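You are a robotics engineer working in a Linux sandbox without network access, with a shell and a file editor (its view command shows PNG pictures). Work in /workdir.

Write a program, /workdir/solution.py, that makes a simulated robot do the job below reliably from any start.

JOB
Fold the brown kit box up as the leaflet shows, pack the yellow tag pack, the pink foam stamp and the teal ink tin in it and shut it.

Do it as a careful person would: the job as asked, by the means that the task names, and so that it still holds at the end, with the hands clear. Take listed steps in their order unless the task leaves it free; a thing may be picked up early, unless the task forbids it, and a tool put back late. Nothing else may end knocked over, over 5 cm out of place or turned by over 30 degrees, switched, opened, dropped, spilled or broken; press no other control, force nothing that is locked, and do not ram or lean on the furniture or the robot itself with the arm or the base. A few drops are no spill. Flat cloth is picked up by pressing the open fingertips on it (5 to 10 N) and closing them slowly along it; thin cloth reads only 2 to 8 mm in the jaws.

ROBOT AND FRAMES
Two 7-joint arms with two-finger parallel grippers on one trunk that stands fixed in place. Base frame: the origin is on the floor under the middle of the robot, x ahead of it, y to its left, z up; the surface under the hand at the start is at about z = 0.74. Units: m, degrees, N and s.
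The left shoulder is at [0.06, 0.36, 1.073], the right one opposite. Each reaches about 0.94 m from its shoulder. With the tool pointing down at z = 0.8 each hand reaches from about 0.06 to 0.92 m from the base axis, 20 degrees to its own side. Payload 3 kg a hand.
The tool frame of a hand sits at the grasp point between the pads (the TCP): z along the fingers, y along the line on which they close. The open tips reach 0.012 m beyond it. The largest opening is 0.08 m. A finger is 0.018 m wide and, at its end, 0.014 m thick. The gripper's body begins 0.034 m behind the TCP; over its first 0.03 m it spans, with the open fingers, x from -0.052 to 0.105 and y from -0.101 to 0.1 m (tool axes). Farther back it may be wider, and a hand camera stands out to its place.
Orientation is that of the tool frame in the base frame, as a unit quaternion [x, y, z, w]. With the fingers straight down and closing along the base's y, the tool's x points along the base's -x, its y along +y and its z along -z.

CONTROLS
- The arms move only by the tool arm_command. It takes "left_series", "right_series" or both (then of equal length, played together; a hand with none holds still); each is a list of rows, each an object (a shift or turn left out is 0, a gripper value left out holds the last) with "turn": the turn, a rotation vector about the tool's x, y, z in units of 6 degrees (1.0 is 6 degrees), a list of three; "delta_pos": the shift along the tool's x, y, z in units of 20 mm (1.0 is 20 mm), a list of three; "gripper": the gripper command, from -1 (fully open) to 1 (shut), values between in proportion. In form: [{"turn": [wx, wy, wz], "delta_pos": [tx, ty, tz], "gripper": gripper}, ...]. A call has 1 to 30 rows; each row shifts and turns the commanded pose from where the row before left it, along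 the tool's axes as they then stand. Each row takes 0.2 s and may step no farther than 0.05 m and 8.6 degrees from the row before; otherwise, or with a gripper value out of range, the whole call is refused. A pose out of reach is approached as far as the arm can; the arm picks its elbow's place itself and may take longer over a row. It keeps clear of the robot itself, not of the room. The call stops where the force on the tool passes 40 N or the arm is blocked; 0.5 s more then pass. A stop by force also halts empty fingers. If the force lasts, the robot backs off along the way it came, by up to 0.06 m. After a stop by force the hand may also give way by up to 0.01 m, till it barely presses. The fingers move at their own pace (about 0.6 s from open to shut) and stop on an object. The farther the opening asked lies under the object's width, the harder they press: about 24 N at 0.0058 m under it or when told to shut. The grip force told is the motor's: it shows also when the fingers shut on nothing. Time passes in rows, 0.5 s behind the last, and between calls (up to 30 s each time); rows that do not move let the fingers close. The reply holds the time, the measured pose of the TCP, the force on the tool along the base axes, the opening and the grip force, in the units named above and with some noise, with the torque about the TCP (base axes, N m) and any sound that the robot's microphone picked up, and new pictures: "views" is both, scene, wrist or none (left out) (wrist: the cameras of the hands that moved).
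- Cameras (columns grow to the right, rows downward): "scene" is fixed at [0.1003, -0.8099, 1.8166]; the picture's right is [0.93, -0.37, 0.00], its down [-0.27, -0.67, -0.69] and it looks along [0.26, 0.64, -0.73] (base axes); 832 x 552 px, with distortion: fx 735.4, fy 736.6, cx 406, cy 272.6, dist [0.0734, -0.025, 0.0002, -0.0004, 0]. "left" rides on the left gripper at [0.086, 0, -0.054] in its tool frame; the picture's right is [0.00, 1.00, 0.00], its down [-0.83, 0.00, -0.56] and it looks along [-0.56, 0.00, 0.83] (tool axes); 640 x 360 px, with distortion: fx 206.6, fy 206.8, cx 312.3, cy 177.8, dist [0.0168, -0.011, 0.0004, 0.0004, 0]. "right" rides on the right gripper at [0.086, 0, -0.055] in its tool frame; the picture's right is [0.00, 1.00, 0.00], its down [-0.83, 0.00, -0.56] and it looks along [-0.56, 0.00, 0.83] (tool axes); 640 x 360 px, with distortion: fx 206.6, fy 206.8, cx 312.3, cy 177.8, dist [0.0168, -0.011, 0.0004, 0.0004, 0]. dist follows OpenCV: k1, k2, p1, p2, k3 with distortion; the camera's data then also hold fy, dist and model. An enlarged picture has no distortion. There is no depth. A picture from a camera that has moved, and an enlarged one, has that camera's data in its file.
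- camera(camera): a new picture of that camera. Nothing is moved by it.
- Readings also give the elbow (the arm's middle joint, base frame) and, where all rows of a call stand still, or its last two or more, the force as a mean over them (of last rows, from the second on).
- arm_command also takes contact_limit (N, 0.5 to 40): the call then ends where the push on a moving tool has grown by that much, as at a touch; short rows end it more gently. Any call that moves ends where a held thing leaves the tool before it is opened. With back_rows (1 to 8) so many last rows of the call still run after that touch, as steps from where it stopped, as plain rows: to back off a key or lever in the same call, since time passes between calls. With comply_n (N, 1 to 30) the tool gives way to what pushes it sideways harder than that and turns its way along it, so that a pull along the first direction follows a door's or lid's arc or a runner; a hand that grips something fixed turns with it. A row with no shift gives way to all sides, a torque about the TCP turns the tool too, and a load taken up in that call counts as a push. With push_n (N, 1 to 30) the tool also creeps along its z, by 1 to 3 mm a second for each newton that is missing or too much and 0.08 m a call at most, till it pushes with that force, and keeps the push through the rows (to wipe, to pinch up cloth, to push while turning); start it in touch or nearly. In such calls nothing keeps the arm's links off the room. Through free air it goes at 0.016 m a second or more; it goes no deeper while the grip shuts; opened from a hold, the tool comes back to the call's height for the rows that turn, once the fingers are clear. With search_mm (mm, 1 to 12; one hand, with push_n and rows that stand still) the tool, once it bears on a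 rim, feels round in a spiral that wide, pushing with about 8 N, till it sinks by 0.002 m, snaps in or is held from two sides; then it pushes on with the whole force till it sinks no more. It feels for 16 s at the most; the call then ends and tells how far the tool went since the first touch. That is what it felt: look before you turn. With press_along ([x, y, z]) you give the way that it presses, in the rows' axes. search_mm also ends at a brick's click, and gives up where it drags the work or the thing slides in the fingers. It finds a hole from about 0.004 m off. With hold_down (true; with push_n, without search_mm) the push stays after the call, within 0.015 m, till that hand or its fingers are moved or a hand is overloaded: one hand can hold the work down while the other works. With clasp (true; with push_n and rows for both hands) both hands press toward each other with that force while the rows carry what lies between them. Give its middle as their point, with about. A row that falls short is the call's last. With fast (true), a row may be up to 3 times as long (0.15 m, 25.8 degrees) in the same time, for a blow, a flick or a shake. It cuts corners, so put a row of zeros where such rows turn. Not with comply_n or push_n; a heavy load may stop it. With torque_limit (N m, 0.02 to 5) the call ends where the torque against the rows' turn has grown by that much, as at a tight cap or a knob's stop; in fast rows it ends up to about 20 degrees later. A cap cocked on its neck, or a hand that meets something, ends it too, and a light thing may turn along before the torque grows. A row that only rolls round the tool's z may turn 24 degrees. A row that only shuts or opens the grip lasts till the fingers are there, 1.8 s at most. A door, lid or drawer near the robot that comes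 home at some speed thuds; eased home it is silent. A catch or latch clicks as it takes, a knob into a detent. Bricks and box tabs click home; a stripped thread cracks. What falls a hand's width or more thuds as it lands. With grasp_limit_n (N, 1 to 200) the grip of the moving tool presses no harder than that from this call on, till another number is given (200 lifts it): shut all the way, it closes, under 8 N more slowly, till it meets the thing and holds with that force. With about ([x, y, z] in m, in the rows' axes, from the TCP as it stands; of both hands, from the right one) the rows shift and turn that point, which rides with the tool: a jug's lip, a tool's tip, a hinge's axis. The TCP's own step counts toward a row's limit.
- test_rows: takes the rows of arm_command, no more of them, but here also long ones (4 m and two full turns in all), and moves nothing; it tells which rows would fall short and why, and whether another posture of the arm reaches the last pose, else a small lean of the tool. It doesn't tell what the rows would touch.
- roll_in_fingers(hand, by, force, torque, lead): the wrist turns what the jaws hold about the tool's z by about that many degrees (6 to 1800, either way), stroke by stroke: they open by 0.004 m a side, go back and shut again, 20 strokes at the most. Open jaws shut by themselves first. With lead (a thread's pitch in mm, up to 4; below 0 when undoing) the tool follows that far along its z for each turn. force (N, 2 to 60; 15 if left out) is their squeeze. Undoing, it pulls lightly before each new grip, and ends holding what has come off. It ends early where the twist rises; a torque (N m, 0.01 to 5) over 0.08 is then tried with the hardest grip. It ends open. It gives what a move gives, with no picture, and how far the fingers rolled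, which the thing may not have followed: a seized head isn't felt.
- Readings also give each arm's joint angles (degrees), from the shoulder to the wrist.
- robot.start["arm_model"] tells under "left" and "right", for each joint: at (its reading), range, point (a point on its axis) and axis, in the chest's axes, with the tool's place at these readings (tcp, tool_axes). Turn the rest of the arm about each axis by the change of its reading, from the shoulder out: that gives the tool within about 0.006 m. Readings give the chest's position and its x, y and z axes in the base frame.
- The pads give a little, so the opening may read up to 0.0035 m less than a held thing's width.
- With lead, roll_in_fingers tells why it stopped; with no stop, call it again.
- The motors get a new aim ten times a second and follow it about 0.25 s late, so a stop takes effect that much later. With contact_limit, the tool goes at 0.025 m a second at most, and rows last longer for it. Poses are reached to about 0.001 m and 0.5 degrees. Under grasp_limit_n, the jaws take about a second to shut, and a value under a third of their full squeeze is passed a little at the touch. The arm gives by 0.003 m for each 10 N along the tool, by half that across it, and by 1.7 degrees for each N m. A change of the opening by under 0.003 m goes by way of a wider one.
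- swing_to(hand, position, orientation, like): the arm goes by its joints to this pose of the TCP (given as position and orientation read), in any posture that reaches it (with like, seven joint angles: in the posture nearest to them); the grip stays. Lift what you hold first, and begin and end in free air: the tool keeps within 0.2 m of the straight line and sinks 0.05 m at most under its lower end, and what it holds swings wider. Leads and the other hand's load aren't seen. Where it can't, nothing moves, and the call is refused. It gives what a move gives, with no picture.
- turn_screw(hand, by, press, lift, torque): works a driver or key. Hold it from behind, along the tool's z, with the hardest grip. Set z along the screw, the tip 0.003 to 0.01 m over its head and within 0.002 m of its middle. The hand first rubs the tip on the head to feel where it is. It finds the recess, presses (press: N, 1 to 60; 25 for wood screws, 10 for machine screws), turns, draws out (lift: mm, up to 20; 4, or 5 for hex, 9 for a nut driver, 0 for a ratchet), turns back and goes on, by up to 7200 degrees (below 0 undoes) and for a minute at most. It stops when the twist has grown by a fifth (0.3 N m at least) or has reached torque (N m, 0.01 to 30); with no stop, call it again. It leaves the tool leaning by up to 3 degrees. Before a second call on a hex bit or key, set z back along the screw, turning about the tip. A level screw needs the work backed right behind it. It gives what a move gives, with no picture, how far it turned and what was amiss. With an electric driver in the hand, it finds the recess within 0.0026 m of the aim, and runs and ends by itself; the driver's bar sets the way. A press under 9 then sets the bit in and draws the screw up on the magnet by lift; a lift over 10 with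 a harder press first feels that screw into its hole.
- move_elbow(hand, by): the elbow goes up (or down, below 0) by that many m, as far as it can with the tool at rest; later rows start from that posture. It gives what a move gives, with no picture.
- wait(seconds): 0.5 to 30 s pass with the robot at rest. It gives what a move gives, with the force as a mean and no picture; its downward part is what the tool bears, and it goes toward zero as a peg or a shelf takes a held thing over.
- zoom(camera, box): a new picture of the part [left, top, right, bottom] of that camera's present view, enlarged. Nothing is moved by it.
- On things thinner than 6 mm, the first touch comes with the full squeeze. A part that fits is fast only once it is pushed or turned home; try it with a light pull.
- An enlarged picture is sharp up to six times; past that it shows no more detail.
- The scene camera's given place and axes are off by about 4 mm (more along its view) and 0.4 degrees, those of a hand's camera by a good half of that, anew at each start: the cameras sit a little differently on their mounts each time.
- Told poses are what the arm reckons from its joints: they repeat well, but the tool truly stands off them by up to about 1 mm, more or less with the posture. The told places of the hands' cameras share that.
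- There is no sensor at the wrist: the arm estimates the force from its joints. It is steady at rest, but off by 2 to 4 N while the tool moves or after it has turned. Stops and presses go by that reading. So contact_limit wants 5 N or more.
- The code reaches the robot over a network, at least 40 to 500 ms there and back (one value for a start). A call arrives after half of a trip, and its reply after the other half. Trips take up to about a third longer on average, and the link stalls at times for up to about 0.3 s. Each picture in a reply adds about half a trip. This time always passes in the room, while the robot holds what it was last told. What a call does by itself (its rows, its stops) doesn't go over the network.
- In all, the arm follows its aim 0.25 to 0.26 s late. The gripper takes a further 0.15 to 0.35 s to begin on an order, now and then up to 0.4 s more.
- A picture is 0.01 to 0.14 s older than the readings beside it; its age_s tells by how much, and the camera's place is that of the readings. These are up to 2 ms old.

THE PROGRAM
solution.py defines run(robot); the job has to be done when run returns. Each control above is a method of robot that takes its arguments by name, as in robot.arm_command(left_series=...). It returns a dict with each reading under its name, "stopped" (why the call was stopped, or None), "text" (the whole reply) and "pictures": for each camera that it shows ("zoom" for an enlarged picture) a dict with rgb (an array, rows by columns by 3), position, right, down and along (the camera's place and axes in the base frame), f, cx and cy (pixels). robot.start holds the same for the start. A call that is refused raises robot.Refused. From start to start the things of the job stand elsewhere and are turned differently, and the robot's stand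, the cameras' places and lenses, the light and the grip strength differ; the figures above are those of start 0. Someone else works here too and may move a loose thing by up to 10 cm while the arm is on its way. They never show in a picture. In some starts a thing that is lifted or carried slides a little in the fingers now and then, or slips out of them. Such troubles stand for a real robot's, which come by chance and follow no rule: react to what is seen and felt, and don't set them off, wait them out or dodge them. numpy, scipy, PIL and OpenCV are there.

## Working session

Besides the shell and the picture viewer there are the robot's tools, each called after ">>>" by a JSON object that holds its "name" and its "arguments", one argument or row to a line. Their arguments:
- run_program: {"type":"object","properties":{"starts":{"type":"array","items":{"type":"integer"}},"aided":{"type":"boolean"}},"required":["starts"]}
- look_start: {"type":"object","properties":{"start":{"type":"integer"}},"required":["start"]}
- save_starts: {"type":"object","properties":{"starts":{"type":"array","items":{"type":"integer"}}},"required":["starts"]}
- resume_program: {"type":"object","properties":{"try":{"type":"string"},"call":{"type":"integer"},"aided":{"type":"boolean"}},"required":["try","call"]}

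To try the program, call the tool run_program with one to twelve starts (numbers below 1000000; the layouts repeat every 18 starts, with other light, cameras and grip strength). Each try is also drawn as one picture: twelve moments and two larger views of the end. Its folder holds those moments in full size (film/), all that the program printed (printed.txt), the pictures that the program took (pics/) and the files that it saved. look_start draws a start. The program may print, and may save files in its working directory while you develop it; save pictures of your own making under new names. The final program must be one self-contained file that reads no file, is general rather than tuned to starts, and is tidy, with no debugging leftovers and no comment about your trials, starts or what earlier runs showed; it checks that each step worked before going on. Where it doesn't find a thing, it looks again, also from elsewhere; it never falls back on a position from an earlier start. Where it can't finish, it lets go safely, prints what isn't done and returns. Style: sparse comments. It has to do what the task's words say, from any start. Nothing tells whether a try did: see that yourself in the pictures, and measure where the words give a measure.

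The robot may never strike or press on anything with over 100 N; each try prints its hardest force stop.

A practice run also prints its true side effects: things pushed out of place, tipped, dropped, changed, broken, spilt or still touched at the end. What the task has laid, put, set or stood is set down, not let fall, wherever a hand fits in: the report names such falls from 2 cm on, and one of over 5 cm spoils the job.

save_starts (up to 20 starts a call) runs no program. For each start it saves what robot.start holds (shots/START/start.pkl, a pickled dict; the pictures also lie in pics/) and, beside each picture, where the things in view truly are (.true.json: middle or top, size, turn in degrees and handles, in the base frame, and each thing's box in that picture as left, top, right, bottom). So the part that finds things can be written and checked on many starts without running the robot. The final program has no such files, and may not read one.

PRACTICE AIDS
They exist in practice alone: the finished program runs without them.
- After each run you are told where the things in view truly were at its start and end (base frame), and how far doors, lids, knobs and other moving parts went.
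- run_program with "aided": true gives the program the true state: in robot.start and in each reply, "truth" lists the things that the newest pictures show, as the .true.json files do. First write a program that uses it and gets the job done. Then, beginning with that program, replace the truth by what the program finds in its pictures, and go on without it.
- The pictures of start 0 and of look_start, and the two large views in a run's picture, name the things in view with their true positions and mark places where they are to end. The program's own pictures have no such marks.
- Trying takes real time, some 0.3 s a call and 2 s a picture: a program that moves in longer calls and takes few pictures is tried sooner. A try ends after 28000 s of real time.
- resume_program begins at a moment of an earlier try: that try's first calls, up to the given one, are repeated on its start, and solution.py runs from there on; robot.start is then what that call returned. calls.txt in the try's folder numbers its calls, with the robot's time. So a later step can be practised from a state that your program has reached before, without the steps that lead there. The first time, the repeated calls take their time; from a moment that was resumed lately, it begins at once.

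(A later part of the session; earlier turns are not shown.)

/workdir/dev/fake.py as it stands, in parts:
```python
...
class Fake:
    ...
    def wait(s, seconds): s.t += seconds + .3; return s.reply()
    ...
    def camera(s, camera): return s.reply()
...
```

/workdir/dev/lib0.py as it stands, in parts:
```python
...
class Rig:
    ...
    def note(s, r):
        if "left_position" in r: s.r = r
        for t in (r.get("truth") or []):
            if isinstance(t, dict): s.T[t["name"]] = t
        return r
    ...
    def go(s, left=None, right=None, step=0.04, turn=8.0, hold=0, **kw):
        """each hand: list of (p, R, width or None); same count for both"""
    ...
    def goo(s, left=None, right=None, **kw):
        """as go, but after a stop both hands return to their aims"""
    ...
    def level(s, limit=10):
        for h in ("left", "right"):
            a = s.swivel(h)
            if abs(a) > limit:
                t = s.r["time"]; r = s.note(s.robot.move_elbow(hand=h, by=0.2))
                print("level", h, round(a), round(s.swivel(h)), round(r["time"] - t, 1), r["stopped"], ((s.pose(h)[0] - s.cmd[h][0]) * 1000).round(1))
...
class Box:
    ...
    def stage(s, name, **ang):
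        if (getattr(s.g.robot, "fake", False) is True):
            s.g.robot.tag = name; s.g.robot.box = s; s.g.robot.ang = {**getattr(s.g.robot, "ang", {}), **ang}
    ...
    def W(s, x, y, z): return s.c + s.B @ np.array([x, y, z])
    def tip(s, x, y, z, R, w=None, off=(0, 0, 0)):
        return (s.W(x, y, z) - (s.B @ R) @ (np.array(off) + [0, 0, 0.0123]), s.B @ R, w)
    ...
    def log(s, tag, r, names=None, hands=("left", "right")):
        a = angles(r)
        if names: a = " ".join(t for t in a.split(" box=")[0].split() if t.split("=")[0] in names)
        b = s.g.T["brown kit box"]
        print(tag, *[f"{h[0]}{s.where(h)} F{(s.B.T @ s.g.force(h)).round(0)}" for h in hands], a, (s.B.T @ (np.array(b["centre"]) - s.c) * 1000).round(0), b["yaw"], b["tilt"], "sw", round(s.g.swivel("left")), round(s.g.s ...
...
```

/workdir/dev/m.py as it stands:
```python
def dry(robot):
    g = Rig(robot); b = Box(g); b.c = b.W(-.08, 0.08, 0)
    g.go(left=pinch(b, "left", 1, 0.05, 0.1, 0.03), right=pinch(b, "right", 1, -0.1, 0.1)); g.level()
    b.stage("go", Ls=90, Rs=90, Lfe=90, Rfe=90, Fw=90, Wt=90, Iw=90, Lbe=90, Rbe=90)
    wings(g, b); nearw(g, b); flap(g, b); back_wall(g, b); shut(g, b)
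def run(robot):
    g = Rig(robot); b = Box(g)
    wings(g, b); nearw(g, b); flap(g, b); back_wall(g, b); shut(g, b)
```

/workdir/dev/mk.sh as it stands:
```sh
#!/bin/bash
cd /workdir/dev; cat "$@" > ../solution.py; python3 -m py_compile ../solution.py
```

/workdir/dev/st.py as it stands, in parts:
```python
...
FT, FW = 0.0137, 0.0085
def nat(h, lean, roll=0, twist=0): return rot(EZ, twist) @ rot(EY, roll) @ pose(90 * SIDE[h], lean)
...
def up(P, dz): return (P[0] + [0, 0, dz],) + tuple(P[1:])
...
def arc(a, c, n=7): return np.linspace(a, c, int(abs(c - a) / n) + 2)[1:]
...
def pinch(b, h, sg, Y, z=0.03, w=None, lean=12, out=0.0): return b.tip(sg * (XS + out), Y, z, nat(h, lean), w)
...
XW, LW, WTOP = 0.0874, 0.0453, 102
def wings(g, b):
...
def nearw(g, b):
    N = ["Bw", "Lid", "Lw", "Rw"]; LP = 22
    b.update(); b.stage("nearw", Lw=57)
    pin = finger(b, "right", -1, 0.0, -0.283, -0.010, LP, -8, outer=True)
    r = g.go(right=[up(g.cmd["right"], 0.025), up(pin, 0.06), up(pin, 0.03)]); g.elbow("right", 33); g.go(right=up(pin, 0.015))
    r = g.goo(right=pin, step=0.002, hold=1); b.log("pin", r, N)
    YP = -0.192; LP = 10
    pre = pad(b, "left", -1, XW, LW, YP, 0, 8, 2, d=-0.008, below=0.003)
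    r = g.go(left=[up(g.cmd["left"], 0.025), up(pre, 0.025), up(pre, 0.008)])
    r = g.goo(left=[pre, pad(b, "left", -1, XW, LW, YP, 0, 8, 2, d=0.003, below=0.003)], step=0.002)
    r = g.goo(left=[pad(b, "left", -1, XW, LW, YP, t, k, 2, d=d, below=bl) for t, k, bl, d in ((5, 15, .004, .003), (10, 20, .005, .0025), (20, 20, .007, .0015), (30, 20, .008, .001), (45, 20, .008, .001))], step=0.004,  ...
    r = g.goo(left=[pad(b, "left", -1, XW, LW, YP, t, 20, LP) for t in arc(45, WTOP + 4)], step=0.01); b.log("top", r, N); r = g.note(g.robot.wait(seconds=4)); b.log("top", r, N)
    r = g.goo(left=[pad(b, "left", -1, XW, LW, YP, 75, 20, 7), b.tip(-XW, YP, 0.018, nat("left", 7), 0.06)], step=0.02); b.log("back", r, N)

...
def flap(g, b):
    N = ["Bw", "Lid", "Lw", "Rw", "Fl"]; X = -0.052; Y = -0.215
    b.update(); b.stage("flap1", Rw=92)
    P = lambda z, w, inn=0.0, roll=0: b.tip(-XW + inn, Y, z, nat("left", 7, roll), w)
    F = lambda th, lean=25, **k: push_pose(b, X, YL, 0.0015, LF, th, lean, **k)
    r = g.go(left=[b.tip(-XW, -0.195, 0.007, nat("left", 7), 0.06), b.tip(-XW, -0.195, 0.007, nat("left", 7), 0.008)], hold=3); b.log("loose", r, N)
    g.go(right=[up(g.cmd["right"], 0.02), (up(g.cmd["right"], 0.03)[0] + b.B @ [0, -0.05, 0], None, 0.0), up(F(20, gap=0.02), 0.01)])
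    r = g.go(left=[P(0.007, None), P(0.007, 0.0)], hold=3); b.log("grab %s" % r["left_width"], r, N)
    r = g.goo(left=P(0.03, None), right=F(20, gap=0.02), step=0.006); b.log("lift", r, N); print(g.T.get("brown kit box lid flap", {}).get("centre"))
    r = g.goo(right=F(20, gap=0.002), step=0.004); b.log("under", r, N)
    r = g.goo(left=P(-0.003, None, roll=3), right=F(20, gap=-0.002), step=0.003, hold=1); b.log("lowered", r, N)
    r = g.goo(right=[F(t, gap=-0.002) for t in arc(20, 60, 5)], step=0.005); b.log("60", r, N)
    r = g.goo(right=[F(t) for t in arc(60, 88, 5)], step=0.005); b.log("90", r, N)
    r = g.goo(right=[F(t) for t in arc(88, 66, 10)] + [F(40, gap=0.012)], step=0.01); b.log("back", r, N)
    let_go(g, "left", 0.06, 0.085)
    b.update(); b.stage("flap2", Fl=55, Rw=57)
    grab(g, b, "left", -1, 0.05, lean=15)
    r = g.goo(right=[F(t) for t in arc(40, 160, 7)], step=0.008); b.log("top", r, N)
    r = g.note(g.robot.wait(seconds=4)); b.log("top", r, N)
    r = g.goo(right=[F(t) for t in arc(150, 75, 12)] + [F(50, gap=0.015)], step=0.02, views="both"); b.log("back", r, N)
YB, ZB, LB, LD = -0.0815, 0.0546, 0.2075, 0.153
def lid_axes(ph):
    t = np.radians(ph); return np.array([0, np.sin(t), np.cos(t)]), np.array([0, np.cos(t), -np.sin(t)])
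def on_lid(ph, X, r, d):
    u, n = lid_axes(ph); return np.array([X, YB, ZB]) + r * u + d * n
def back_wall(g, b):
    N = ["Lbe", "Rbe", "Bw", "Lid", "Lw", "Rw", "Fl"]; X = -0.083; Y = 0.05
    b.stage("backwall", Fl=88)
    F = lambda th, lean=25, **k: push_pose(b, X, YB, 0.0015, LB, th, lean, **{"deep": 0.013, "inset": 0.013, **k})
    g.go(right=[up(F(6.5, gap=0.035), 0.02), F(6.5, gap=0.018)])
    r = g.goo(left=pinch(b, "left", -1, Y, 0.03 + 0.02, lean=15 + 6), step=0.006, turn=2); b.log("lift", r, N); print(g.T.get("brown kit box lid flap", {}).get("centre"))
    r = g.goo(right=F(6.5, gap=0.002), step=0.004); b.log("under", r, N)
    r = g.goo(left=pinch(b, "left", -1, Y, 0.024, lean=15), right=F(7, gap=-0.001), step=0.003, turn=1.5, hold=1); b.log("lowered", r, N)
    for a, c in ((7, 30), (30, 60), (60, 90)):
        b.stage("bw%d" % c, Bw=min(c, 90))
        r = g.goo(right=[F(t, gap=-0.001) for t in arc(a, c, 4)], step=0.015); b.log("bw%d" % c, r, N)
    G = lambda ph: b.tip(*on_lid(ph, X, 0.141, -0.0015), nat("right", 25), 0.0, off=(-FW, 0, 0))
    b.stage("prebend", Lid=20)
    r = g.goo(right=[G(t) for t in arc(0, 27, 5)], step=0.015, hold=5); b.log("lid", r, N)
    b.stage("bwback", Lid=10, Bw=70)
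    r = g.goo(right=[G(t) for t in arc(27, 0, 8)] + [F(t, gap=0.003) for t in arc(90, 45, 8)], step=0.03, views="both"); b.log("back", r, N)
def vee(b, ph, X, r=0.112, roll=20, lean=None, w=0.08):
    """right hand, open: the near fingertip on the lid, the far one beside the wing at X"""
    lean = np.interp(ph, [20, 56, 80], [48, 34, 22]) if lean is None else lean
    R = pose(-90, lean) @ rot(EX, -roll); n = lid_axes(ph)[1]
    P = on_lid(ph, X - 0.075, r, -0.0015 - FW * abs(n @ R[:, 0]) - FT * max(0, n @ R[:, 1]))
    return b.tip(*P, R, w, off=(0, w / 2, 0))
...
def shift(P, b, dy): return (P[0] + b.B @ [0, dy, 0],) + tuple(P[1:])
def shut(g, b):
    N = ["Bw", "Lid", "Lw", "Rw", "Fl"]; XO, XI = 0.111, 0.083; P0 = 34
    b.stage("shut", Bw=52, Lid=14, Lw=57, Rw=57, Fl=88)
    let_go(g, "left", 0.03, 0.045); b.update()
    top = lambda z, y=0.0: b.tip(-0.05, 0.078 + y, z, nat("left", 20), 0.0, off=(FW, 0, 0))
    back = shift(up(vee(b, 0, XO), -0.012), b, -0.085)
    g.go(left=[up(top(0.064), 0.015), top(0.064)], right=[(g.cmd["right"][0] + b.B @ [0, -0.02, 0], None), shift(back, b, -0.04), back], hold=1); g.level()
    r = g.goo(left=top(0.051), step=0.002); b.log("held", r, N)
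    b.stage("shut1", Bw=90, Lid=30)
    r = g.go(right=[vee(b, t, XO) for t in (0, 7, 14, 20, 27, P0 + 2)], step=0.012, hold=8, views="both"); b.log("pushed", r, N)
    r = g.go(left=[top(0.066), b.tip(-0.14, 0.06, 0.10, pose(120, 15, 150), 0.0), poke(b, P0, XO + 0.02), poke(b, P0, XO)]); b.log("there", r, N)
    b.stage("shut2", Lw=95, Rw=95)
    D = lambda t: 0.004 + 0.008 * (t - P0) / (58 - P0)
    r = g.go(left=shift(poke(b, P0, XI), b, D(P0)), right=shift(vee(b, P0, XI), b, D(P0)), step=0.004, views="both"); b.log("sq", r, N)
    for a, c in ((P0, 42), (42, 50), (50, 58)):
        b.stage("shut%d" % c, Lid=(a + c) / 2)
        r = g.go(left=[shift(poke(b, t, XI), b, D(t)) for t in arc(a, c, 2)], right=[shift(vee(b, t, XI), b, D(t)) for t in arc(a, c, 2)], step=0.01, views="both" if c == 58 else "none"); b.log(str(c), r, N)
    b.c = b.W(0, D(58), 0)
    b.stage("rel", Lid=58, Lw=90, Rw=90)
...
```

>>> {"name": "resume_program", "arguments": {
  "try": "039_start3",
  "call": 96,
  "aided": true
}}

```text
start 3: the program ran to its end; ended at 398 s after 69 calls; force stops 0; side effects: none; picture: runs/043_start3/film.png
truly, at the start (base frame, m): brown kit box middle [0.609, -0.034, 0.747], turned -177.0 degrees; yellow tag pack middle [0.66, 0.283, 0.755], turned 99.0 degrees; brown kit box inside top [0.609, -0.035, 0.749], turned -177.0 degrees; pink foam stamp middle [0.553, 0.217, 0.756], turned -99.0 degrees; teal ink tin middle [0.542, 0.294, 0.756], turned -83.0 degrees; brown kit box right side middle [0.491, -0.039, 0.747], turned to 0.0 degrees (shut 90.0, open 0.0); brown kit box right front ear middle [0.486, 0.068, 0.747], turned to -0.0 degrees (shut 90.0, open 0.0); brown kit box right back ear middle [0.496, -0.147, 0.747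], turned to 0.0 degrees (shut 90.0, open 0.0); brown kit box inner wall middle [0.601, 0.134, 0.747], turned to -0.0 degrees (shut 90.0, open 0.0); brown kit box wall top middle [0.602, 0.104, 0.747], turned to -0.0 degrees (shut 90.0, open 0.0); brown kit box front wall middle [0.604, 0.074, 0.747], turned to -0.0 degrees (shut 90.0, open 0.0); brown kit box back wall middle [0.614, -0.142, 0.747], turned to -0.0 degrees (shut 90.0, open 0.0); brown kit box right lid wing middle [0.512, -0.253, 0.747], turned to 0.0 degrees (shut 90.0, open 0.0); brown kit box left front ear middle [0.722, 0.079, 0.747], turned to -0.0 degrees (shut 90.0, open 0.0); brown kit box lid middle [0.619, -0.245, 0.747], turned to 0.0 degrees (shut 90.0, open 0.0); black work board middle [0.7, -0.051, 0.743], turned -87.0 degrees
truly, at the end (base frame, m): brown kit box middle [0.537, 0.019, 0.748], turned -178.0 degrees; yellow tag pack middle [0.66, 0.283, 0.755], turned 99.0 degrees; brown kit box inside top [0.537, 0.017, 0.749], turned -178.0 degrees; pink foam stamp middle [0.553, 0.217, 0.756], turned -99.0 degrees; teal ink tin middle [0.543, 0.294, 0.756], turned -83.0 degrees; brown kit box wall top middle [0.534, 0.097, 0.801], turned to 89.9 degrees (shut 90.0, open 0.0); brown kit box front wall middle [0.534, 0.101, 0.774], turned to 89.5 degrees (shut 90.0, open 0.0); brown kit box inner wall middle [0.535, 0.093, 0.774], turned to 89.3 degrees (shut 90.0, open 0.0); brown kit box left front ear middle [0.597, 0.099, 0.774], turned to 89.6 degrees (shut 90.0, open 0.0); brown kit box left side middle [0.628, 0.022, 0.774], turned to 90.0 degrees (shut 90.0, open 0.0); brown kit box right side middle [0.446, 0.016, 0.774], turned to 90.2 degrees (shut 90.0, open 0.0); brown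 kit box left back ear middle [0.602, -0.058, 0.774], turned to 89.3 degrees (shut 90.0, open 0.0); brown kit box right back ear middle [0.477, -0.06, 0.774], turned to 93.0 degrees (shut 90.0, open 0.0); brown kit box back wall middle [0.54, -0.089, 0.748], turned to -0.0 degrees (shut 90.0, open 0.0); black work board middle [0.7, -0.051, 0.743], turned -87.0 degrees; brown kit box left lid wing middle [0.646, -0.193, 0.761], turned to 42.4 degrees (shut 90.0, open 0.0)
truly, parts that move: brown kit box right side turns from 90 (shut) to 0 (open) degrees: 0 at the start, 0 to 90.2 on the way, 90.2 at the end; brown kit box right front ear turns from 90 (shut) to 0 (open) degrees: -0 at the start, -0 to 89.6 on the way, 89.6 at the end; brown kit box right back ear turns from 90 (shut) to 0 (open) degrees: 0 at the start, 0 to 93.1 on the way, 93 at the end; brown kit box inner wall turns from 90 (shut) to 0 (open) degrees: -0 at the start, -0 to 89.3 on the way, 89.3 at the end; brown kit box wall top turns from 90 (shut) to 0 (open) degrees: -0 at the start, -0 to 90 on the way, 89.9 at the end; brown kit box front wall turns from 90 (shut) to 0 (open) degrees: -0 at the start, -0 to 89.6 on the way, 89.5 at the end; brown kit box back wall turns from 90 (shut) to 0 (open) degrees: -0 at the start, -9.1 to -0 on the way, -0 at the end; brown kit box right lid wing turns from 90 (shut) to 0 (open) degrees: 0 at the start, -9.3 to 97.9 on the way, 54.9 at the end
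 [ 1. -0.  2.] -178.0 0 sw 13 -4
bw90 l[-90.4  49.   29.4] F[-2. -4. 14.] r[-84.  -91.3 192.8] F[-0.  0.  2.] Lbe=89 Rbe=93 Bw=0 Lid=-0 Lw=42 Rw=55 Fl=1 [ 1. -0.  2.] -178.0 0 sw 13 -3
lid l[-90.4  49.1  29.4] F[-2. -4. 14.] r[-83.7 -27.  177.6] F[-2.  2.  2.] Lbe=89 Rbe=93 Bw=0 Lid=-0 Lw=42 Rw=55 Fl=1 [ 1. -0.  2.] -178.0 0 sw 13 5
back l[-90.3  49.1  29.4] F[-2. -2. 13.] r[ -83.7 -234.8  135.4] F[-2.  2. -1.] Lbe=89 Rbe=93 Bw=0 Lid=-0 Lw=42 Rw=55 Fl=1 [ 1. -0.  2.] -178.0 0 sw 13 -1
level left 16 12 1.1 None [ 0.2 -0.8 -0.4]
level right 17 12 1.0 None [-0.9 -1.3  1.1]
held l[-49.1  68.9  58.7] F[-4. -0. 12.] r[  72.6 -165.   146.6] F[0. 2. 1.] Bw=-0 Lid=-0 Lw=42 Fl=1 [0. 0. 1.] -178.0 0 sw 13 11
pushed l[-49.   68.9  58.7] F[-3. -0. 11.] r[ 73.5 -10.6 137. ] F[0. 1. 1.] Bw=-0 Lw=42 [0. 0. 1.] -178.0 0 sw 13 15
there l[-125.     1.5  133.6] F[-1. -1. -0.] r[ 73.6 -10.8 136.9] F[-1.  1.  1.] Bw=-0 Lw=42 [0. 0. 2.] -178.0 0 sw -8 15
sq l[-96.8   5.5 133.5] F[ 0. -1. -0.] r[ 46.4  -9.6 139.5] F[-0.  2.  1.] Bw=-0 Lw=42 [0. 0. 2.] -178.0 0 sw -10 14
42 l[-96.2  19.6 120.6] F[ 1. -1. -1.] r[ 46.6   4.6 129.3] F[-1.  2.  1.] Bw=-0 Lw=42 [0. 0. 2.] -178.0 0 sw -13 14
50 l[-97.1  31.1 106.7] F[ 0. -1. -1.] r[ 46.3  19.1 117.4] F[-1.  2.  1.] Bw=-0 Lw=42 [0. 0. 2.] -178.0 0 sw -18 14
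58 l[-96.2  40.2  91.3] F[-1. -0. -1.] r[ 46.3  30.  103.6] F[-1.  0.  1.] Bw=-0 [0. 0. 2.] -178.0 0 sw -29 14
rel l[-126.6   29.1   90.8] F[-0. -0. -1.] r[ 60.8   8.3 119.8] F[-1.  2.  0.] Bw=-0 [ -0. -12.   2.] -178.0 0 sw -32 13
elbow right 13 26 1.4 None [ 0.7 -2.2 -0.4]
ramp l[-35.   73.8  64.3] F[-2.  0.  1.] r[ 60.5  20.6 119. ] F[-2.  2. -0.] Bw=-0 Lw=42 [0. 0. 2.] -178.0 0 sw 7 26
68 l[-35.2  73.7  64.4] F[-2.  1.  1.] r[ 60.5  10.6 100.2] F[-1.  3.  2.] Bw=-0 Lw=42 [0. 0. 2.] -178.0 0 sw 7 22
79 l[-35.2  73.8  64.3] F[-2.  1.  2.] r[60.1 17.8 82.6] F[-1.  2.  0.] Bw=-0 Lw=42 [0. 0. 2.] -178.0 0 sw 7 17
off l[-34.2 154.1 104.3] F[-2. -0.  0.] r[60.4 17.3 82.4] F[-1.  2.  1.] Bw=-0 Lw=42 [0. 0. 2.] -178.0 0 sw 2 17
93 l[-34.3 154.1 104.3] F[-1. -0.  1.] r[59.8 20.7 56.7] F[-1.  3.  2.] Bw=-0 Lw=42 [0. 0. 2.] -178.0 0 sw 2 17
 0.0], [0.0, 1.0, 0.0], [0.0, 0.0, 1.0]]
up l[-34.3 154.1 104.3] F[-1. -1.  1.] r[59.5 20.6 76.3] F[-1.  2.  2.] Bw=-0 Lw=42 [0. 0. 2.] -178.0 0 sw 2 17
up l[-34.1 154.1 104.2] F[-0. -1.  1.] r[ 59.1  20.6 196. ] F[-0.  2.  0.] Bw=-0 Lw=42 [0. 0. 2.] -178.0 0 sw 2 14
rest Bw=-0 Lw=42 [0. 0. 2.] -178.0 0 sw 2 14
rest Bw=-0 Lw=42 [0. 0. 2.] -178.0 0 sw 2 14
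```

```bash
cd /workdir; head -32 runs/043_start3/printed.txt | cut -c1-170; sed -n 96,135p runs/043_start3/calls.txt | tr '\n' ';'
```

```text
seesaw l[ -80.  -179.7    3.9] F[-4.  3. 12.] r[ 100.2 -248.9   20.1] F[-0.  1.  0.] Bw=-0 Lid=-0 Lw=0 Rw=-9 [0. 0. 6.] -177.0 2 sw -2 9
hold l[ -80.  -180.8    3.9] F[-7.  1. 19.] r[  90.2 -251.8   16.7] F[ 6. -2. -3.] Bw=-0 Lid=0 Lw=12 Rw=0 [ 1. -2.  2.] -177.0 0 sw 3 9
45 l[ -80.1 -180.9    3.9] F[-6.  1. 17.] r[  81.1 -252.7   39.9] F[ 6. -3. -0.] Bw=-0 Lid=0 Lw=41 Rw=0 [ 1. -2.  2.] -178.0 0 sw 3 8
top l[ -80.  -181.     3.9] F[-7.  2. 18.] r[  45.3 -252.1   53.2] F[3. 2. 1.] Bw=-0 Lid=0 Lw=95 Rw=0 [ 2. -2.  2.] -178.0 0 sw 3 8
top l[ -79.7 -181.1    3.9] F[-5.  1. 17.] r[  45.7 -252.8   52.9] F[3. 2. 1.] Bw=-0 Lid=0 Lw=95 Rw=0 [ 3. -2.  2.] -178.0 0 sw 3 8
back l[ -79.5 -181.1    3.9] F[-5.  0. 17.] r[  77.4 -250.3   41.7] F[-1. -0.  0.] Bw=-0 Lid=0 Lw=54 Rw=0 [ 3. -2.  2.] -178.0 0 sw 3 8
elbow right 14 27 1.8 None [-0.4 -0.5  1. ]
pin l[ -78.7 -180.4    3.7] F[-2. -1. 16.] r[  52.7 -275.6   10.8] F[-4.  1. 24.] Bw=-0 Lid=0 Lw=40 Rw=0 [ 1. -0.  1.] -178.0 0 sw 3 27
45 l[ -82.  -200.3   38. ] F[-9.  0. -0.] r[  54.  -275.8   10.7] F[ 1.  1. 24.] Bw=-0 Lid=-0 Lw=40 Rw=38 [ 4. -0.  2.] -178.0 0 sw -6 27
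top l[ -43.9 -201.2   52.2] F[-4. -1.  3.] r[  54.1 -275.8   10.9] F[ 2.  2. 24.] Bw=-0 Lid=-0 Lw=40 Rw=97 [ 5. -0.  1.] -179.0 0 sw -4 27
top l[ -43.6 -201.2   52.2] F[-3. -1.  3.] r[  53.9 -275.9   10.9] F[ 2.  2. 24.] Bw=-0 Lid=-0 Lw=40 Rw=98 [ 5. -0.  1.] -179.0 0 sw -4 27
back l[ -87.5 -191.5   17.8] F[-1. -1. -0.] r[  53.8 -275.8   10.9] F[ 1.  1. 24.] Bw=-0 Lid=-0 Lw=40 Rw=55 [ 5. -0.  1.] -179.0 0 sw 10 27
loose l[ -88.8 -195.1    6.8] F[-4. -2. -1.] r[  53.5 -274.7   10.9] F[ 1.  2. 24.] Bw=-0 Lid=-0 Lw=40 Rw=77 Fl=1 [0. 0. 1.] -179.0 0 sw 10 27
grab 0.0028 l[ -87.4 -214.8    6.6] F[-1. -2. -2.] r[ -52.6 -355.5   22.2] F[-0.  3.  1.] Bw=-0 Lid=0 Lw=42 Rw=90 Fl=1 [ -1. -20.   2.] -179.0 0 sw 10 30
lift l[ -87.6 -214.9   28.7] F[ 1. -3. -4.] r[ -53.2 -355.3   13.2] F[-3.  1.  4.] Bw=-0 Lid=-2 Lw=42 Rw=84 Fl=-10 [ -2. -20.  12.] -179.0 5 sw 10 30
[0.54, -0.288, 0.758]
under l[ -87.1 -212.1   28.3] F[-1.  4. -3.] r[ -51.5 -342.1    6.9] F[-1. -6.  4.] Bw=-2 Lid=-4 Lw=42 Rw=89 Fl=-14 [ -2. -16.  21.] -178.0 3 sw 10 30
lowered l[ -85.9 -214.5    5.9] F[-5.  8. 16.] r[ -51.7 -337.7    6.5] F[-1. -3.  6.] Bw=-0 Lid=0 Lw=42 Rw=93 Fl=0 [ -0. -19.   2.] -178.0 0 sw 12 30
60 l[ -85.8 -216.5    5.9] F[-3. -1. 13.] r[ -52.5 -316.9   29.3] F[-2.  2.  1.] Bw=-0 Lid=0 Lw=42 Rw=93 Fl=0 [ -0. -21.   2.] -178.0 0 sw 12 30
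90 l[ -85.8 -216.9    5.9] F[-3. -1. 12.] r[ -52.9 -298.7   34.9] F[-1.  2.  2.] Bw=-0 Lid=0 Lw=42 Rw=93 Fl=0 [ -0. -21.   2.] -178.0 0 sw 12 30
back l[ -85.8 -217.1    5.9] F[-3. -1. 13.] r[ -52.6 -339.1   28.2] F[-1.  2.  1.] Bw=-0 Lid=0 Lw=42 Rw=92 Fl=0 [ -0. -21.   2.] -178.0 0 sw 12 30
SHORT left 10 4
SHORT left 10 1
level right 30 11 1.9 None [-0.5 -1.1  1.1]
grab 0.0028 l[-90.5  50.   29.7] F[-3. -0. 11.] r[ -59.9 -316.3   28. ] F[-0.  2.  1.] Ls=90 Rs=90 [1. 1. 1.] -178.0 0 sw 12 11
top l[-90.2  49.7  29.4] F[-3. -3. 11.] r[ -53.2 -262.6   13. ] F[-2.  2.  0.] Bw=0 Lid=-0 Lw=42 Rw=55 Fl=0 [ 1. -0.  1.] -178.0 0 sw 13 15
top l[-90.2  49.6  29.3] F[-3. -2. 12.] r[ -53.1 -262.8   13.2] F[-1.  2.  0.] Bw=-0 Lid=-0 Lw=42 Rw=55 Fl=0 [ 1. -0.  2.] -178.0 0 sw 13 15
back l[-90.1  49.6  29.3] F[ 1. -3.  5.] r[ -52.4 -334.    37.7] F[-1.  2.  2.] Bw=0 Lid=-0 Lw=42 Rw=55 Fl=0 [ 1. -0.  2.] -178.0 0 sw 13 10
lift l[-91.   49.8  50.2] F[-0. -2. -1.] r[ -83.9 -308.8   11. ] F[-1.  2.  1.] Lbe=89 Rbe=93 Bw=-8 Lid=-6 Lw=42 Rw=55 Fl=0 [-0. -2. 27.] -178.0 6 sw 18 13
[0.547, -0.29, 0.753]
under l[-91.   50.3  50.1] F[-1. -1. -1.] r[ -83.6 -293.4    9.7] F[-0. -0.  2.] Lbe=89 Rbe=93 Bw=-9 Lid=-6 Lw=42 Rw=55 Fl=4 [-0. -1. 27.] -178.0 6 sw 18 14
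lowered l[-90.7  48.9  29.4] F[-2. -5. 12.] r[ -83.5 -290.2   10.5] F[-2.  1.  1.] Lbe=89 Rbe=93 Bw=0 Lid=-0 Lw=42 Rw=55 Fl=1 [ 1. -0.  2.] -178.0 0 sw 13 14
96 220.1 s arm_command;97 222.3 s arm_command;98 224.0 s arm_command;99 226.4 s arm_command;100 227.9 s arm_command;101 229.9 s arm_command;102 232.6 s arm_command;103 235.0 s arm_command;104 239.6 s wait;105 241.1 s arm_command;106 243.0 s arm_command;107 244.8 s move_elbow;108 245.6 s arm_command;109 247.9 s arm_command;110 250.7 s arm_command;111 253.3 s arm_command;112 256.3 s arm_command;113 258.6 s arm_command;114 263.2 s wait;115 264.5 s arm_command;116 266.9 s arm_command;117 268.7 s arm_command;118 270.6 s arm_command;119 272.0 s arm_command;120 273.6 s arm_command;121 276.7 s arm_command;122 279.1 s arm_command;123 280.8 s arm_command;124 282.6 s arm_command;125 284.9 s arm_command;126 286.0 s arm_command;127 288.0 s arm_command;128 289.9 s move_elbow;129 291.9 s arm_command;130 292.6 s arm_command;131 297.0 s arm_command;132 301.5 s wait;133 304.1 s arm_command;134 305.1 s arm_command;135 306.6 s arm_command;
```

```bash
cd /workdir/dev; python3 - <<'E'
s=open('st.py').read()
s=s.replace('LP, -8, outer=True)\n    r = g.go(right=[up(g.cmd','LP, -8, outer=True, twist=-15)\n    r = g.go(right=[up(g.cmd')
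s=s.replace('X = -0.052; Y = -0.215','X = -0.052; Y = -0.2').replace("b.tip(-XW, -0.195, 0.007, nat(\"left\", 7), 0.06), b.tip(-XW, -0.195, 0.007, nat(\"left\", 7), 0.008)","P(0.007, 0.06), P(0.007, 0.0)")
s=s.replace('''    r = g.go(left=[P(0.007, None), P(0.007, 0.0)], hold=3); b.log("grab %s" % r["left_width"], r, N)\n''','')
open('st.py','w').write(s)
E
./mk.sh lib0.py st.py m.py; python3 fake.py 3 | head -6
```

```text
start    swl=8@3 swr=4@3 wall=72@3 arm=37:l5b-l5b@3
farw     swl=7@3 swr=5@3 arm=49:l5b-l5b@3 boxl=14:cam-Rs@3 zr=28:body@3
nearw    swl=10@3 swr=33@3 arm=35:l6-l5b@3 hand=29:block-body@3 boxl=7:cam-Rs@3 zl=28:body@3 zr=9:cam@3
flap1    swl=12@3 swr=46@3 arm=46:l7-block@3 hand=24:block-body@3 boxl=0:body-Rw@3 zr=9:cam@3
flap2    swl=13@3 swr=45@3 boxl=8:body-Wt@3 boxr=4:body-Fl@3 zr=17:cam@3
backwall swl=19@3 swr=2@3 wall=70@3 boxl=6:body-Rs@3 boxr=9:body-Fl@3 zr=13:cam@3
```

>>> {"name": "resume_program", "arguments": {
  "try": "039_start3",
  "call": 96,
  "aided": true
}}

```text
start 3: the program crashed; ended at 355 s after 60 calls; force stops 0; side effects: none; picture: runs/044_start3/film.png
truly, at the start (base frame, m): brown kit box middle [0.609, -0.034, 0.747], turned -177.0 degrees; yellow tag pack middle [0.66, 0.283, 0.755], turned 99.0 degrees; brown kit box inside top [0.609, -0.035, 0.749], turned -177.0 degrees; pink foam stamp middle [0.553, 0.217, 0.756], turned -99.0 degrees; teal ink tin middle [0.542, 0.294, 0.756], turned -83.0 degrees; brown kit box right side middle [0.491, -0.039, 0.747], turned to 0.0 degrees (shut 90.0, open 0.0); brown kit box right front ear middle [0.486, 0.068, 0.747], turned to -0.0 degrees (shut 90.0, open 0.0); brown kit box right back ear middle [0.496, -0.147, 0.747], turned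 to 0.0 degrees (shut 90.0, open 0.0); brown kit box inner wall middle [0.601, 0.134, 0.747], turned to -0.0 degrees (shut 90.0, open 0.0); brown kit box wall top middle [0.602, 0.104, 0.747], turned to -0.0 degrees (shut 90.0, open 0.0); brown kit box front wall middle [0.604, 0.074, 0.747], turned to -0.0 degrees (shut 90.0, open 0.0); brown kit box back wall middle [0.614, -0.142, 0.747], turned to -0.0 degrees (shut 90.0, open 0.0); brown kit box right lid wing middle [0.512, -0.253, 0.747], turned to 0.0 degrees (shut 90.0, open 0.0); brown kit box left front ear middle [0.722, 0.079, 0.747], turned to -0.0 degrees (shut 90.0, open 0.0); brown kit box lid middle [0.619, -0.245, 0.747], turned to 0.0 degrees (shut 90.0, open 0.0); black work board middle [0.7, -0.051, 0.743], turned -87.0 degrees
truly, at the end (base frame, m): brown kit box middle [0.514, 0.324, 0.747], turned -168.0 degrees; yellow tag pack middle [0.661, 0.284, 0.755], turned 99.0 degrees; brown kit box inside top [0.514, 0.322, 0.749], turned -168.0 degrees; pink foam stamp middle [0.52, 0.433, 0.75], turned -78.0 degrees; teal ink tin middle [0.513, 0.479, 0.75], turned -87.0 degrees; brown kit box lid flap middle [0.564, 0.088, 0.878], turned to 90.0 degrees (shut 90.0, open 0.0); brown kit box lid middle [0.553, 0.137, 0.816], turned to 8.2 degrees (shut 90.0, open 0.0); brown kit box right side middle [0.425, 0.305, 0.774], turned to 90.5 degrees (shut 90.0, open 0.0); brown kit box left lid wing middle [0.649, 0.164, 0.831], turned to 52.8 degrees (shut 90.0, open 0.0); brown kit box wall top middle [0.498, 0.401, 0.801], turned to 89.9 degrees (shut 90.0, open 0.0); brown kit box front wall middle [0.497, 0.404, 0.774], turned to 89.5 degrees (shut 90.0, open 0.0); brown kit box right lid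 wing middle [0.455, 0.123, 0.832], turned to 54.1 degrees (shut 90.0, open 0.0); brown kit box right back ear middle [0.469, 0.236, 0.774], turned to 92.7 degrees (shut 90.0, open 0.0); black work board middle [0.7, -0.051, 0.743], turned -87.0 degrees; brown kit box back wall middle [0.536, 0.221, 0.76], turned to 27.2 degrees (shut 90.0, open 0.0); brown kit box left back ear middle [0.591, 0.26, 0.774], turned to 89.1 degrees (shut 90.0, open 0.0)
truly, parts that move: brown kit box right side turns from 90 (shut) to 0 (open) degrees: 0 at the start, 0 to 90.7 on the way, 90.5 at the end; brown kit box right front ear turns from 90 (shut) to 0 (open) degrees: -0 at the start, -0 to 89.6 on the way, 89.6 at the end; brown kit box right back ear turns from 90 (shut) to 0 (open) degrees: 0 at the start, 0 to 93.1 on the way, 92.7 at the end; brown kit box inner wall turns from 90 (shut) to 0 (open) degrees: -0 at the start, -0 to 89.3 on the way, 89.3 at the end; brown kit box wall top turns from 90 (shut) to 0 (open) degrees: -0 at the start, -0 to 90 on the way, 89.9 at the end; brown kit box front wall turns from 90 (shut) to 0 (open) degrees: -0 at the start, -0 to 89.5 on the way, 89.5 at the end; brown kit box back wall turns from 90 (shut) to 0 (open) degrees: -0 at the start, -5.1 to 90.5 on the way, 27.2 at the end; brown kit box right lid wing turns from 90 (shut) to 0 (open) degrees: 0 at the start, -9.3 to 96.9 on the way, 54.1 at the end
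15.] r[-84.4 -27.7 177.4] F[-0.  1.  1.] Lbe=90 Rbe=93 Bw=90 Lid=26 Lw=53 Rw=54 Fl=90 [0. 2. 2.] -178.0 0 sw 13 8
back l[-91.   49.2  31.4] F[-6.  1. 20.] r[ -84.3 -234.7  134.7] F[-1.  1.  2.] Lbe=90 Rbe=93 Bw=37 Lid=10 Lw=53 Rw=54 Fl=90 [0. 2. 2.] -178.0 0 sw 13 0
SHORT left 8 2
SHORT left 7 2
level left 16 12 1.0 None [0.6 0.6 0.6]
level right 21 17 1.0 None [-0.2 -1.2  1. ]
held l[-49.2  69.9  55.6] F[-1. -0.  0.] r[  73.4 -164.8  146.3] F[-0.  1.  2.] Bw=42 Lid=10 Lw=53 Rw=54 Fl=90 [ 3. 42.  1.] -168.0 0 sw 13 17
pushed l[-49.2  69.9  55.7] F[-1. -1.  0.] r[ 73.4 -10.7 137.1] F[-1.  1.  1.] Bw=37 Lid=10 Lw=53 Rw=54 Fl=90 [ -8. 205.   1.] -166.0 0 sw 13 20
there l[-125.1    2.6  134.3] F[0. 0. 0.] r[ 73.2 -10.6 137.2] F[-2.  2.  0.] Bw=37 Lid=10 Lw=53 Rw=54 Fl=90 [ -8. 205.   1.] -165.0 0 sw -4 20
sq l[-96.8   5.9 134.1] F[ 0. -0.  0.] r[ 46.5 -10.  139.4] F[-1.  2.  2.] Bw=38 Lid=10 Lw=53 Rw=54 Fl=90 [-10. 208.   1.] -167.0 0 sw -6 20
42 l[-97.   19.9 121.3] F[ 0. -1. -0.] r[ 45.7   4.9 128.7] F[0. 2. 2.] Bw=34 Lid=9 Lw=53 Rw=54 Fl=90 [ -9. 234.   1.] -168.0 0 sw -8 20
50 l[-96.4  32.2 106.5] F[-1. -0. -1.] r[ 45.3  18.4 116.8] F[-2.  0.  1.] Bw=30 Lid=9 Lw=53 Rw=54 Fl=90 [-12. 260.   1.] -168.0 0 sw -11 19
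58 l[-97.1  41.1  91.3] F[-1. -1. -1.] r[ 45.6  30.  103.7] F[-1.  1.  1.] Bw=27 Lid=8 Lw=53 Rw=54 Fl=90 [-14. 282.   2.] -168.0 0 sw -12 18
rel l[-127.5   29.4   91. ] F[ 0. -0. -1.] r[ 59.4   8.2 119.4] F[-0.  1.  2.] Bw=27 Lid=8 Lw=53 Rw=54 Fl=90 [-14. 270.   2.] -168.0 0 sw -8 17
elbow right 17 25 1.3 None [ 0.3 -1.7 -0.3]
STOPPED stopped in row 9 (left hand): the arm was blocked (forearm on something outside); the comm
Traceback (most recent call last):
  File "solution.py", line 417, in run
    wings(g, b); nearw(g, b); flap(g, b); back_wall(g, b); shut(g, b)
                                                           ~~~~^^^^^^
  File "solution.py", line 400, in shut
    r = g.go(left=[b.tip(-0.135, 0.06, 0.10, pose(110, 6, 150), 0.0), b.tip(-0.10, 0.115, 0.09, pose(95, 12, 90), 0.0), ramp(0.03, 0.01), ramp()], views="both"); b.log("ramp", r, N)
  File "solution.py", line 61, in go
    if "blocked" in r["stopped"]: raise RuntimeError("blocked")
                                  ^^^^^^^^^^^^^^^^^^^^^^^^^^^^^
RuntimeError: blocked
```

```bash
cd /workdir; sed -n 8,38p runs/044_start3/printed.txt | cut -c1-160; sed -n 130,156p runs/044_start3/calls.txt | tr '\n' ';'; ls runs/044_start3/pics | grep png
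```

```text
pin l[ -78.8 -180.2    3.7] F[-2. -1. 16.] r[  52.6 -289.3   10.6] F[-4. -1. 22.] Bw=-0 Lid=0 Lw=53 Rw=0 [ 1. -0.  1.] -178.0 0 sw 3 25
45 l[ -82.7 -199.9   37.7] F[-9. -0. -1.] r[  53.8 -289.2   10.7] F[ 1.  1. 22.] Bw=-1 Lid=-2 Lw=53 Rw=35 [ 5. -0.  3.] -179.0 1 sw -6 24
top l[ -43.3 -201.1   51.8] F[-4. -1.  3.] r[  54.1 -289.2   10.7] F[ 1.  1. 22.] Bw=-0 Lid=-0 Lw=53 Rw=97 [6. 1. 1.] -179.0 0 sw -4 25
top l[ -43.1 -201.    51.7] F[-3. -1.  3.] r[  54.1 -289.2   10.7] F[ 2.  1. 22.] Bw=-0 Lid=-0 Lw=53 Rw=97 [7. 1. 1.] -179.0 0 sw -4 25
back l[ -87.2 -191.4   17.9] F[-2. -2. -1.] r[  54.1 -289.1   10.7] F[ 1. -0. 24.] Bw=-0 Lid=-0 Lw=53 Rw=54 [7. 1. 1.] -179.0 0 sw 10 25
loose l[ -87.1 -200.     6.6] F[-2. -1.  1.] r[  51.8 -288.9   10.7] F[-0.  2. 23.] Bw=-0 Lid=-0 Lw=53 Rw=90 Fl=2 [0. 0. 2.] -179.0 0 sw 10 25
lift l[ -87.3 -199.5   29.3] F[-1. -2. -1.] r[ -52.4 -356.2   12.2] F[-2.  1.  1.] Bw=0 Lid=-1 Lw=53 Rw=82 Fl=1 [-1.  0. 13.] -179.0 7 sw 10 36
[0.541, -0.267, 0.759]
under l[ -87.3 -199.5   29.3] F[-1. -2. -1.] r[ -52.4 -339.5    5.8] F[-1.  2.  1.] Bw=0 Lid=-1 Lw=53 Rw=82 Fl=1 [-1.  0. 13.] -179.0 7 sw 10 35
lowered l[ -86.9 -199.9    6.4] F[-8.  8. 21.] r[ -52.4 -338.4    4.4] F[ 1. -4. -1.] Bw=-0 Lid=0 Lw=53 Rw=93 Fl=14 [0. 0. 2.] -179.0 0 sw 12 35
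60 l[ -86.4 -200.4    6.4] F[-7.  6. 20.] r[ -52.4 -319.    29.5] F[ 0. -2.  1.] Bw=-0 Lid=0 Lw=53 Rw=93 Fl=58 [0. 0. 2.] -179.0 0 sw 12 35
90 l[ -85.9 -201.     6.5] F[-6.  5. 20.] r[ -53.1 -300.2   35.2] F[ 0. -1.  2.] Bw=-0 Lid=0 Lw=53 Rw=93 Fl=87 [-0. -1.  2.] -179.0 0 sw 12 35
back l[ -85.7 -201.5    6.5] F[-5.  3. 20.] r[ -52.8 -339.4   28.2] F[-1.  1. -0.] Bw=-0 Lid=0 Lw=53 Rw=93 Fl=42 [-0. -1.  2.] -179.0 0 sw 12 36
SHORT left 10 3
SHORT left 10 1
level right 36 13 2.2 None [-0.4 -0.8  1.1]
grab 0.0025 l[-91.6  48.9  31.6] F[-4. -4.  8.] r[ -59.5 -337.7   27.6] F[-1.  2.  1.] Ls=90 Rs=90 [0. 1. 1.] -178.0 0 sw 12 13
top l[-91.6  49.8  31.7] F[-2. -1. 12.] r[ -52.7 -264.    13.6] F[ 0. -2.  4.] Bw=0 Lid=-0 Lw=53 Rw=54 Fl=155 [0. 2. 1.] -178.0 0 sw 12 17
top l[-91.5  49.8  31.6] F[-2. -2. 12.] r[ -52.7 -263.9   13.6] F[-0. -1.  3.] Bw=0 Lid=-0 Lw=53 Rw=54 Fl=155 [0. 2. 1.] -178.0 0 sw 12 17
back l[-91.5  49.8  31.6] F[-3. -1. 14.] r[ -52.2 -334.1   38.1] F[-1.  2.  0.] Bw=0 Lid=-0 Lw=53 Rw=54 Fl=90 [0. 2. 2.] -178.0 0 sw 12 12
lift l[-91.8  49.2  51.2] F[-1. -2. -2.] r[ -83.5 -309.1   11.3] F[-1.  2.  1.] Lbe=89 Rbe=93 Bw=-3 Lid=-2 Lw=53 Rw=54 Fl=90 [-0. -1. 26.] -178.0 6 sw 18 16
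[0.547, -0.247, 0.807]
under l[-91.6  49.6  50.9] F[-1. -2. -1.] r[ -83.2 -294.     9.2] F[-1.  0.  1.] Lbe=89 Rbe=93 Bw=-5 Lid=-3 Lw=53 Rw=54 Fl=91 [-0. -1. 26.] -178.0 6 sw 18 17
lowered l[-91.4  49.3  31.5] F[-6.  1. 18.] r[ -83.7 -291.3   11.2] F[-2. -1.  0.] Lbe=89 Rbe=93 Bw=3 Lid=3 Lw=53 Rw=54 Fl=90 [0. 2. 2.] -178.0 0 sw 12 17
bw30 l[-91.2  49.3  31.4] F[-5.  0. 17.] r[ -84.  -265.2   89.4] F[-0. -0.  2.] Lbe=89 Rbe=93 Bw=16 Lid=17 Lw=53 Rw=54 Fl=90 [0. 2. 2.] -178.0 0 sw 12 6
bw60 l[-91.   49.2  31.4] F[-5. -0. 18.] r[ -84.1 -189.5  164.4] F[-2.  0. -1.] Lbe=89 Rbe=93 Bw=40 Lid=25 Lw=53 Rw=54 Fl=90 [0. 2. 2.] -178.0 0 sw 13 -4
bw90 l[-90.9  49.2  31.4] F[-5.  0. 16.] r[-83.9 -92.2 193.2] F[-1. -0.  1.] Lbe=89 Rbe=93 Bw=72 Lid=24 Lw=53 Rw=54 Fl=90 [0. 2. 2.] -178.0 0 sw 13 -2
lid l[-91.1  49.3  31.5] F[-3.  0. 15.] r[-84.4 -27.7 177.4] F[-0.  1.  1.] Lbe=90 Rbe=93 Bw=90 Lid=26 Lw=53 Rw=54 Fl=90 [0. 2. 2.] -178.0 0 sw 13 8
back l[-91.   49.2  31.4] F[-6.  1. 20.] r[ -84.3 -234.7  134.7] F[-1.  1.  2.] Lbe=90 Rbe=93 Bw=37 Lid=10 Lw=53 Rw=54 Fl=90 [0. 2. 2.] -178.0 0 sw 13 0
SHORT left 8 2
SHORT left 7 2
130 298.9 s arm_command;131 303.4 s wait;132 305.8 s arm_command;133 306.8 s arm_command;134 308.2 s arm_command;135 309.5 s arm_command;136 312.1 s arm_command;137 313.9 s arm_command;138 316.0 s arm_command;139 318.2 s arm_command;140 321.0 s arm_command;141 323.5 s arm_command;142 325.5 s arm_command;143 326.5 s arm_command;144 328.9 s arm_command;145 329.9 s move_elbow;146 330.9 s move_elbow;147 332.9 s arm_command;148 338.6 s arm_command;149 341.6 s arm_command;150 343.7 s arm_command;151 345.4 s arm_command;152 346.9 s arm_command;153 348.6 s arm_command;154 351.1 s arm_command;155 352.4 s move_elbow;156 355.4 s arm_command;171_right.png
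171_scene.png
180_right.png
180_scene.png
187_right.png
187_scene.png
189_left.png
189_right.png
189_scene.png
192_left.png
192_right.png
192_scene.png
195_left.png
195_scene.png
```

```bash
cd /workdir/dev; python3 - <<'E'
s=open('st.py').read()
s=s.replace('''def on_lid(ph, X, r, d):
    u, n = lid_axes(ph); return np.array([X, YB, ZB]) + r * u + d * n''','''def on_lid(ph, X, r, d, bw=90):
    u, n = lid_axes(ph + bw - 90); t = np.radians(bw)
    return np.array([X, YB - 0.0531 * np.cos(t), 0.0015 + 0.0531 * np.sin(t)]) + r * u + d * n''')
s=s.replace("roll=20, lean=None, w=0.08):","roll=20, lean=None, w=0.08, bw=90):").replace("n = lid_axes(ph)[1]\n    P = on_lid(ph, X - 0.075, r, -0.0015 - FW * abs(n @ R[:, 0]) - FT * max(0, n @ R[:, 1]))","n = lid_axes(ph + bw - 90)[1]\n    P = on_lid(ph, X - 0.075, r, -0.0015 - FW * abs(n @ R[:, 0]) - FT * max(0, n @ R[:, 1]), bw)")
s=s.replace('''    b.stage("bwback", Lid=10, Bw=70)
    r = g.goo(right=[G(t) for t in arc(27, 0, 8)] + [F(t, gap=0.003) for t in arc(90, 45, 8)], step=0.03, views="both"); b.log("back", r, N)
''','''    back_off(g, b)
def back_off(g, b):
    N = ["Bw", "Lid", "Lw", "Rw", "Fl"]; X = -0.083
    G = lambda ph, bw=90: b.tip(*on_lid(ph, X, 0.141, -0.0015, bw), nat("right", 25), 0.0, off=(-FW, 0, 0))
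    g.note(g.robot.wait(seconds=3))
    b.stage("bwback", Lid=12, Bw=50)
    r = g.goo(right=[G(np.interp(t, [50, 90], [8, 27]), t) for t in arc(90, 35, 8)], step=0.03, views="both"); b.log("back", r, N)
''')
a=s.index('    top = lambda z, y=0.0: b.tip(-0.05'); c=s.index('    r = g.go(left=[top(0.066)')
s=s[:a]+'''    top = lambda z, y=0.0: b.tip(-0.05, 0.083 + y, z, nat("left", 18), 0.0, off=(FW, 0, 0))
    V = lambda bw: vee(b, np.interp(bw, [50, 90], [8, 20]), XO, r=np.interp(bw, [60, 90], [0.122, 0.112]), bw=bw)
    g.go(left=[up(top(0.064), 0.015), top(0.064)], right=[shift(g.cmd["right"], b, -0.02), V(25)], hold=1); g.level()
    r = g.goo(left=top(0.046), step=0.003); b.log("held", r, N)
    b.stage("shut1", Bw=90, Lid=30)
    r = g.go(right=[V(t) for t in arc(25, 90, 8)], step=0.025, views="both"); b.log("up", r, N)
    r = g.go(right=[vee(b, t, XO) for t in (27, P0 + 2)], step=0.012, hold=8, views="both"); b.log("pushed", r, N)
'''+s[c:]
open('st.py','w').write(s)
E
cat > m.py <<'E'
def dry(robot):
    g = Rig(robot); b = Box(g); b.c = b.W(-.08, 0.08, 0)
    g.go(left=pinch(b, "left", 1, 0.05, 0.1, 0.03), right=pinch(b, "right", 1, -0.1, 0.1)); g.level()
    b.stage("go", Ls=90, Rs=90, Lfe=90, Rfe=90, Fw=90, Wt=90, Iw=90, Lbe=90, Rbe=90)
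    wings(g, b); nearw(g, b); flap(g, b); back_wall(g, b); shut(g, b)
def run(robot):
    g = Rig(robot); g.note(robot.camera(camera="scene")); b = Box(g)
    p, R = g.cmd["left"]; g.cmd["left"] = (p - [0, 0, .006], R)
    back_off(g, b); shut(g, b)
E
./mk.sh lib0.py st.py m.py; python3 fake.py 3 | tail -13
```

```text
bwback   swl=13@3 swr=1@3 boxl=6:body-Rs@3 boxr=9:cam-Fl@3
shut     swl=14@3 swr=2@3 wall=74@3 boxl=6:body-Rs@3 zr=20:cam@3
shut1    Jl=12:q4@3 swl=1@3 sil=-22@3 swr=6@3 boxl=6:block-Fl@3 boxr=11:block-Lid@3
shut2    swl=-19@3 sil=-21@3 swr=5@3 boxl=7:block-Fl@3 boxr=3:body-Lid@3
shut42   swl=-20@3 sil=-20@3 swr=5@3 boxl=6:block-Fl@3 boxr=2:body-Lid@3
shut50   swl=-20@3 sil=-21@3 swr=5@3 boxl=5:body-Fl@3 boxr=1:body-Lid@3
shut58   swl=-21@3 sil=-22@3 swr=5@3 boxl=4:body-Fl@3 boxr=3:body-Lid@3
rel      swl=-22@3 sil=-23@3 swr=5@3 boxl=11:body-Fl@3
ramp     swl=-1@3 sil=-23@3 swr=28@3 boxl=7:block-Fl@3
shut68   swl=-7@3 swr=27@3 boxl=10:block-Fl@3
shut79   swl=-4@3 swr=23@3 arm=43:l5b-l5b@3
home     swl=-4@3 swr=19@3
time 187 {'left': array([  43.4557,    8.7409,  -30.0699,  146.3434,   71.372 ,   39.0697, -135.6318]), 'right': array([  4.8796,  28.0724,  35.3637, 110.322 ,  -0.054 ,  29.874 , -57.3268])}
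```

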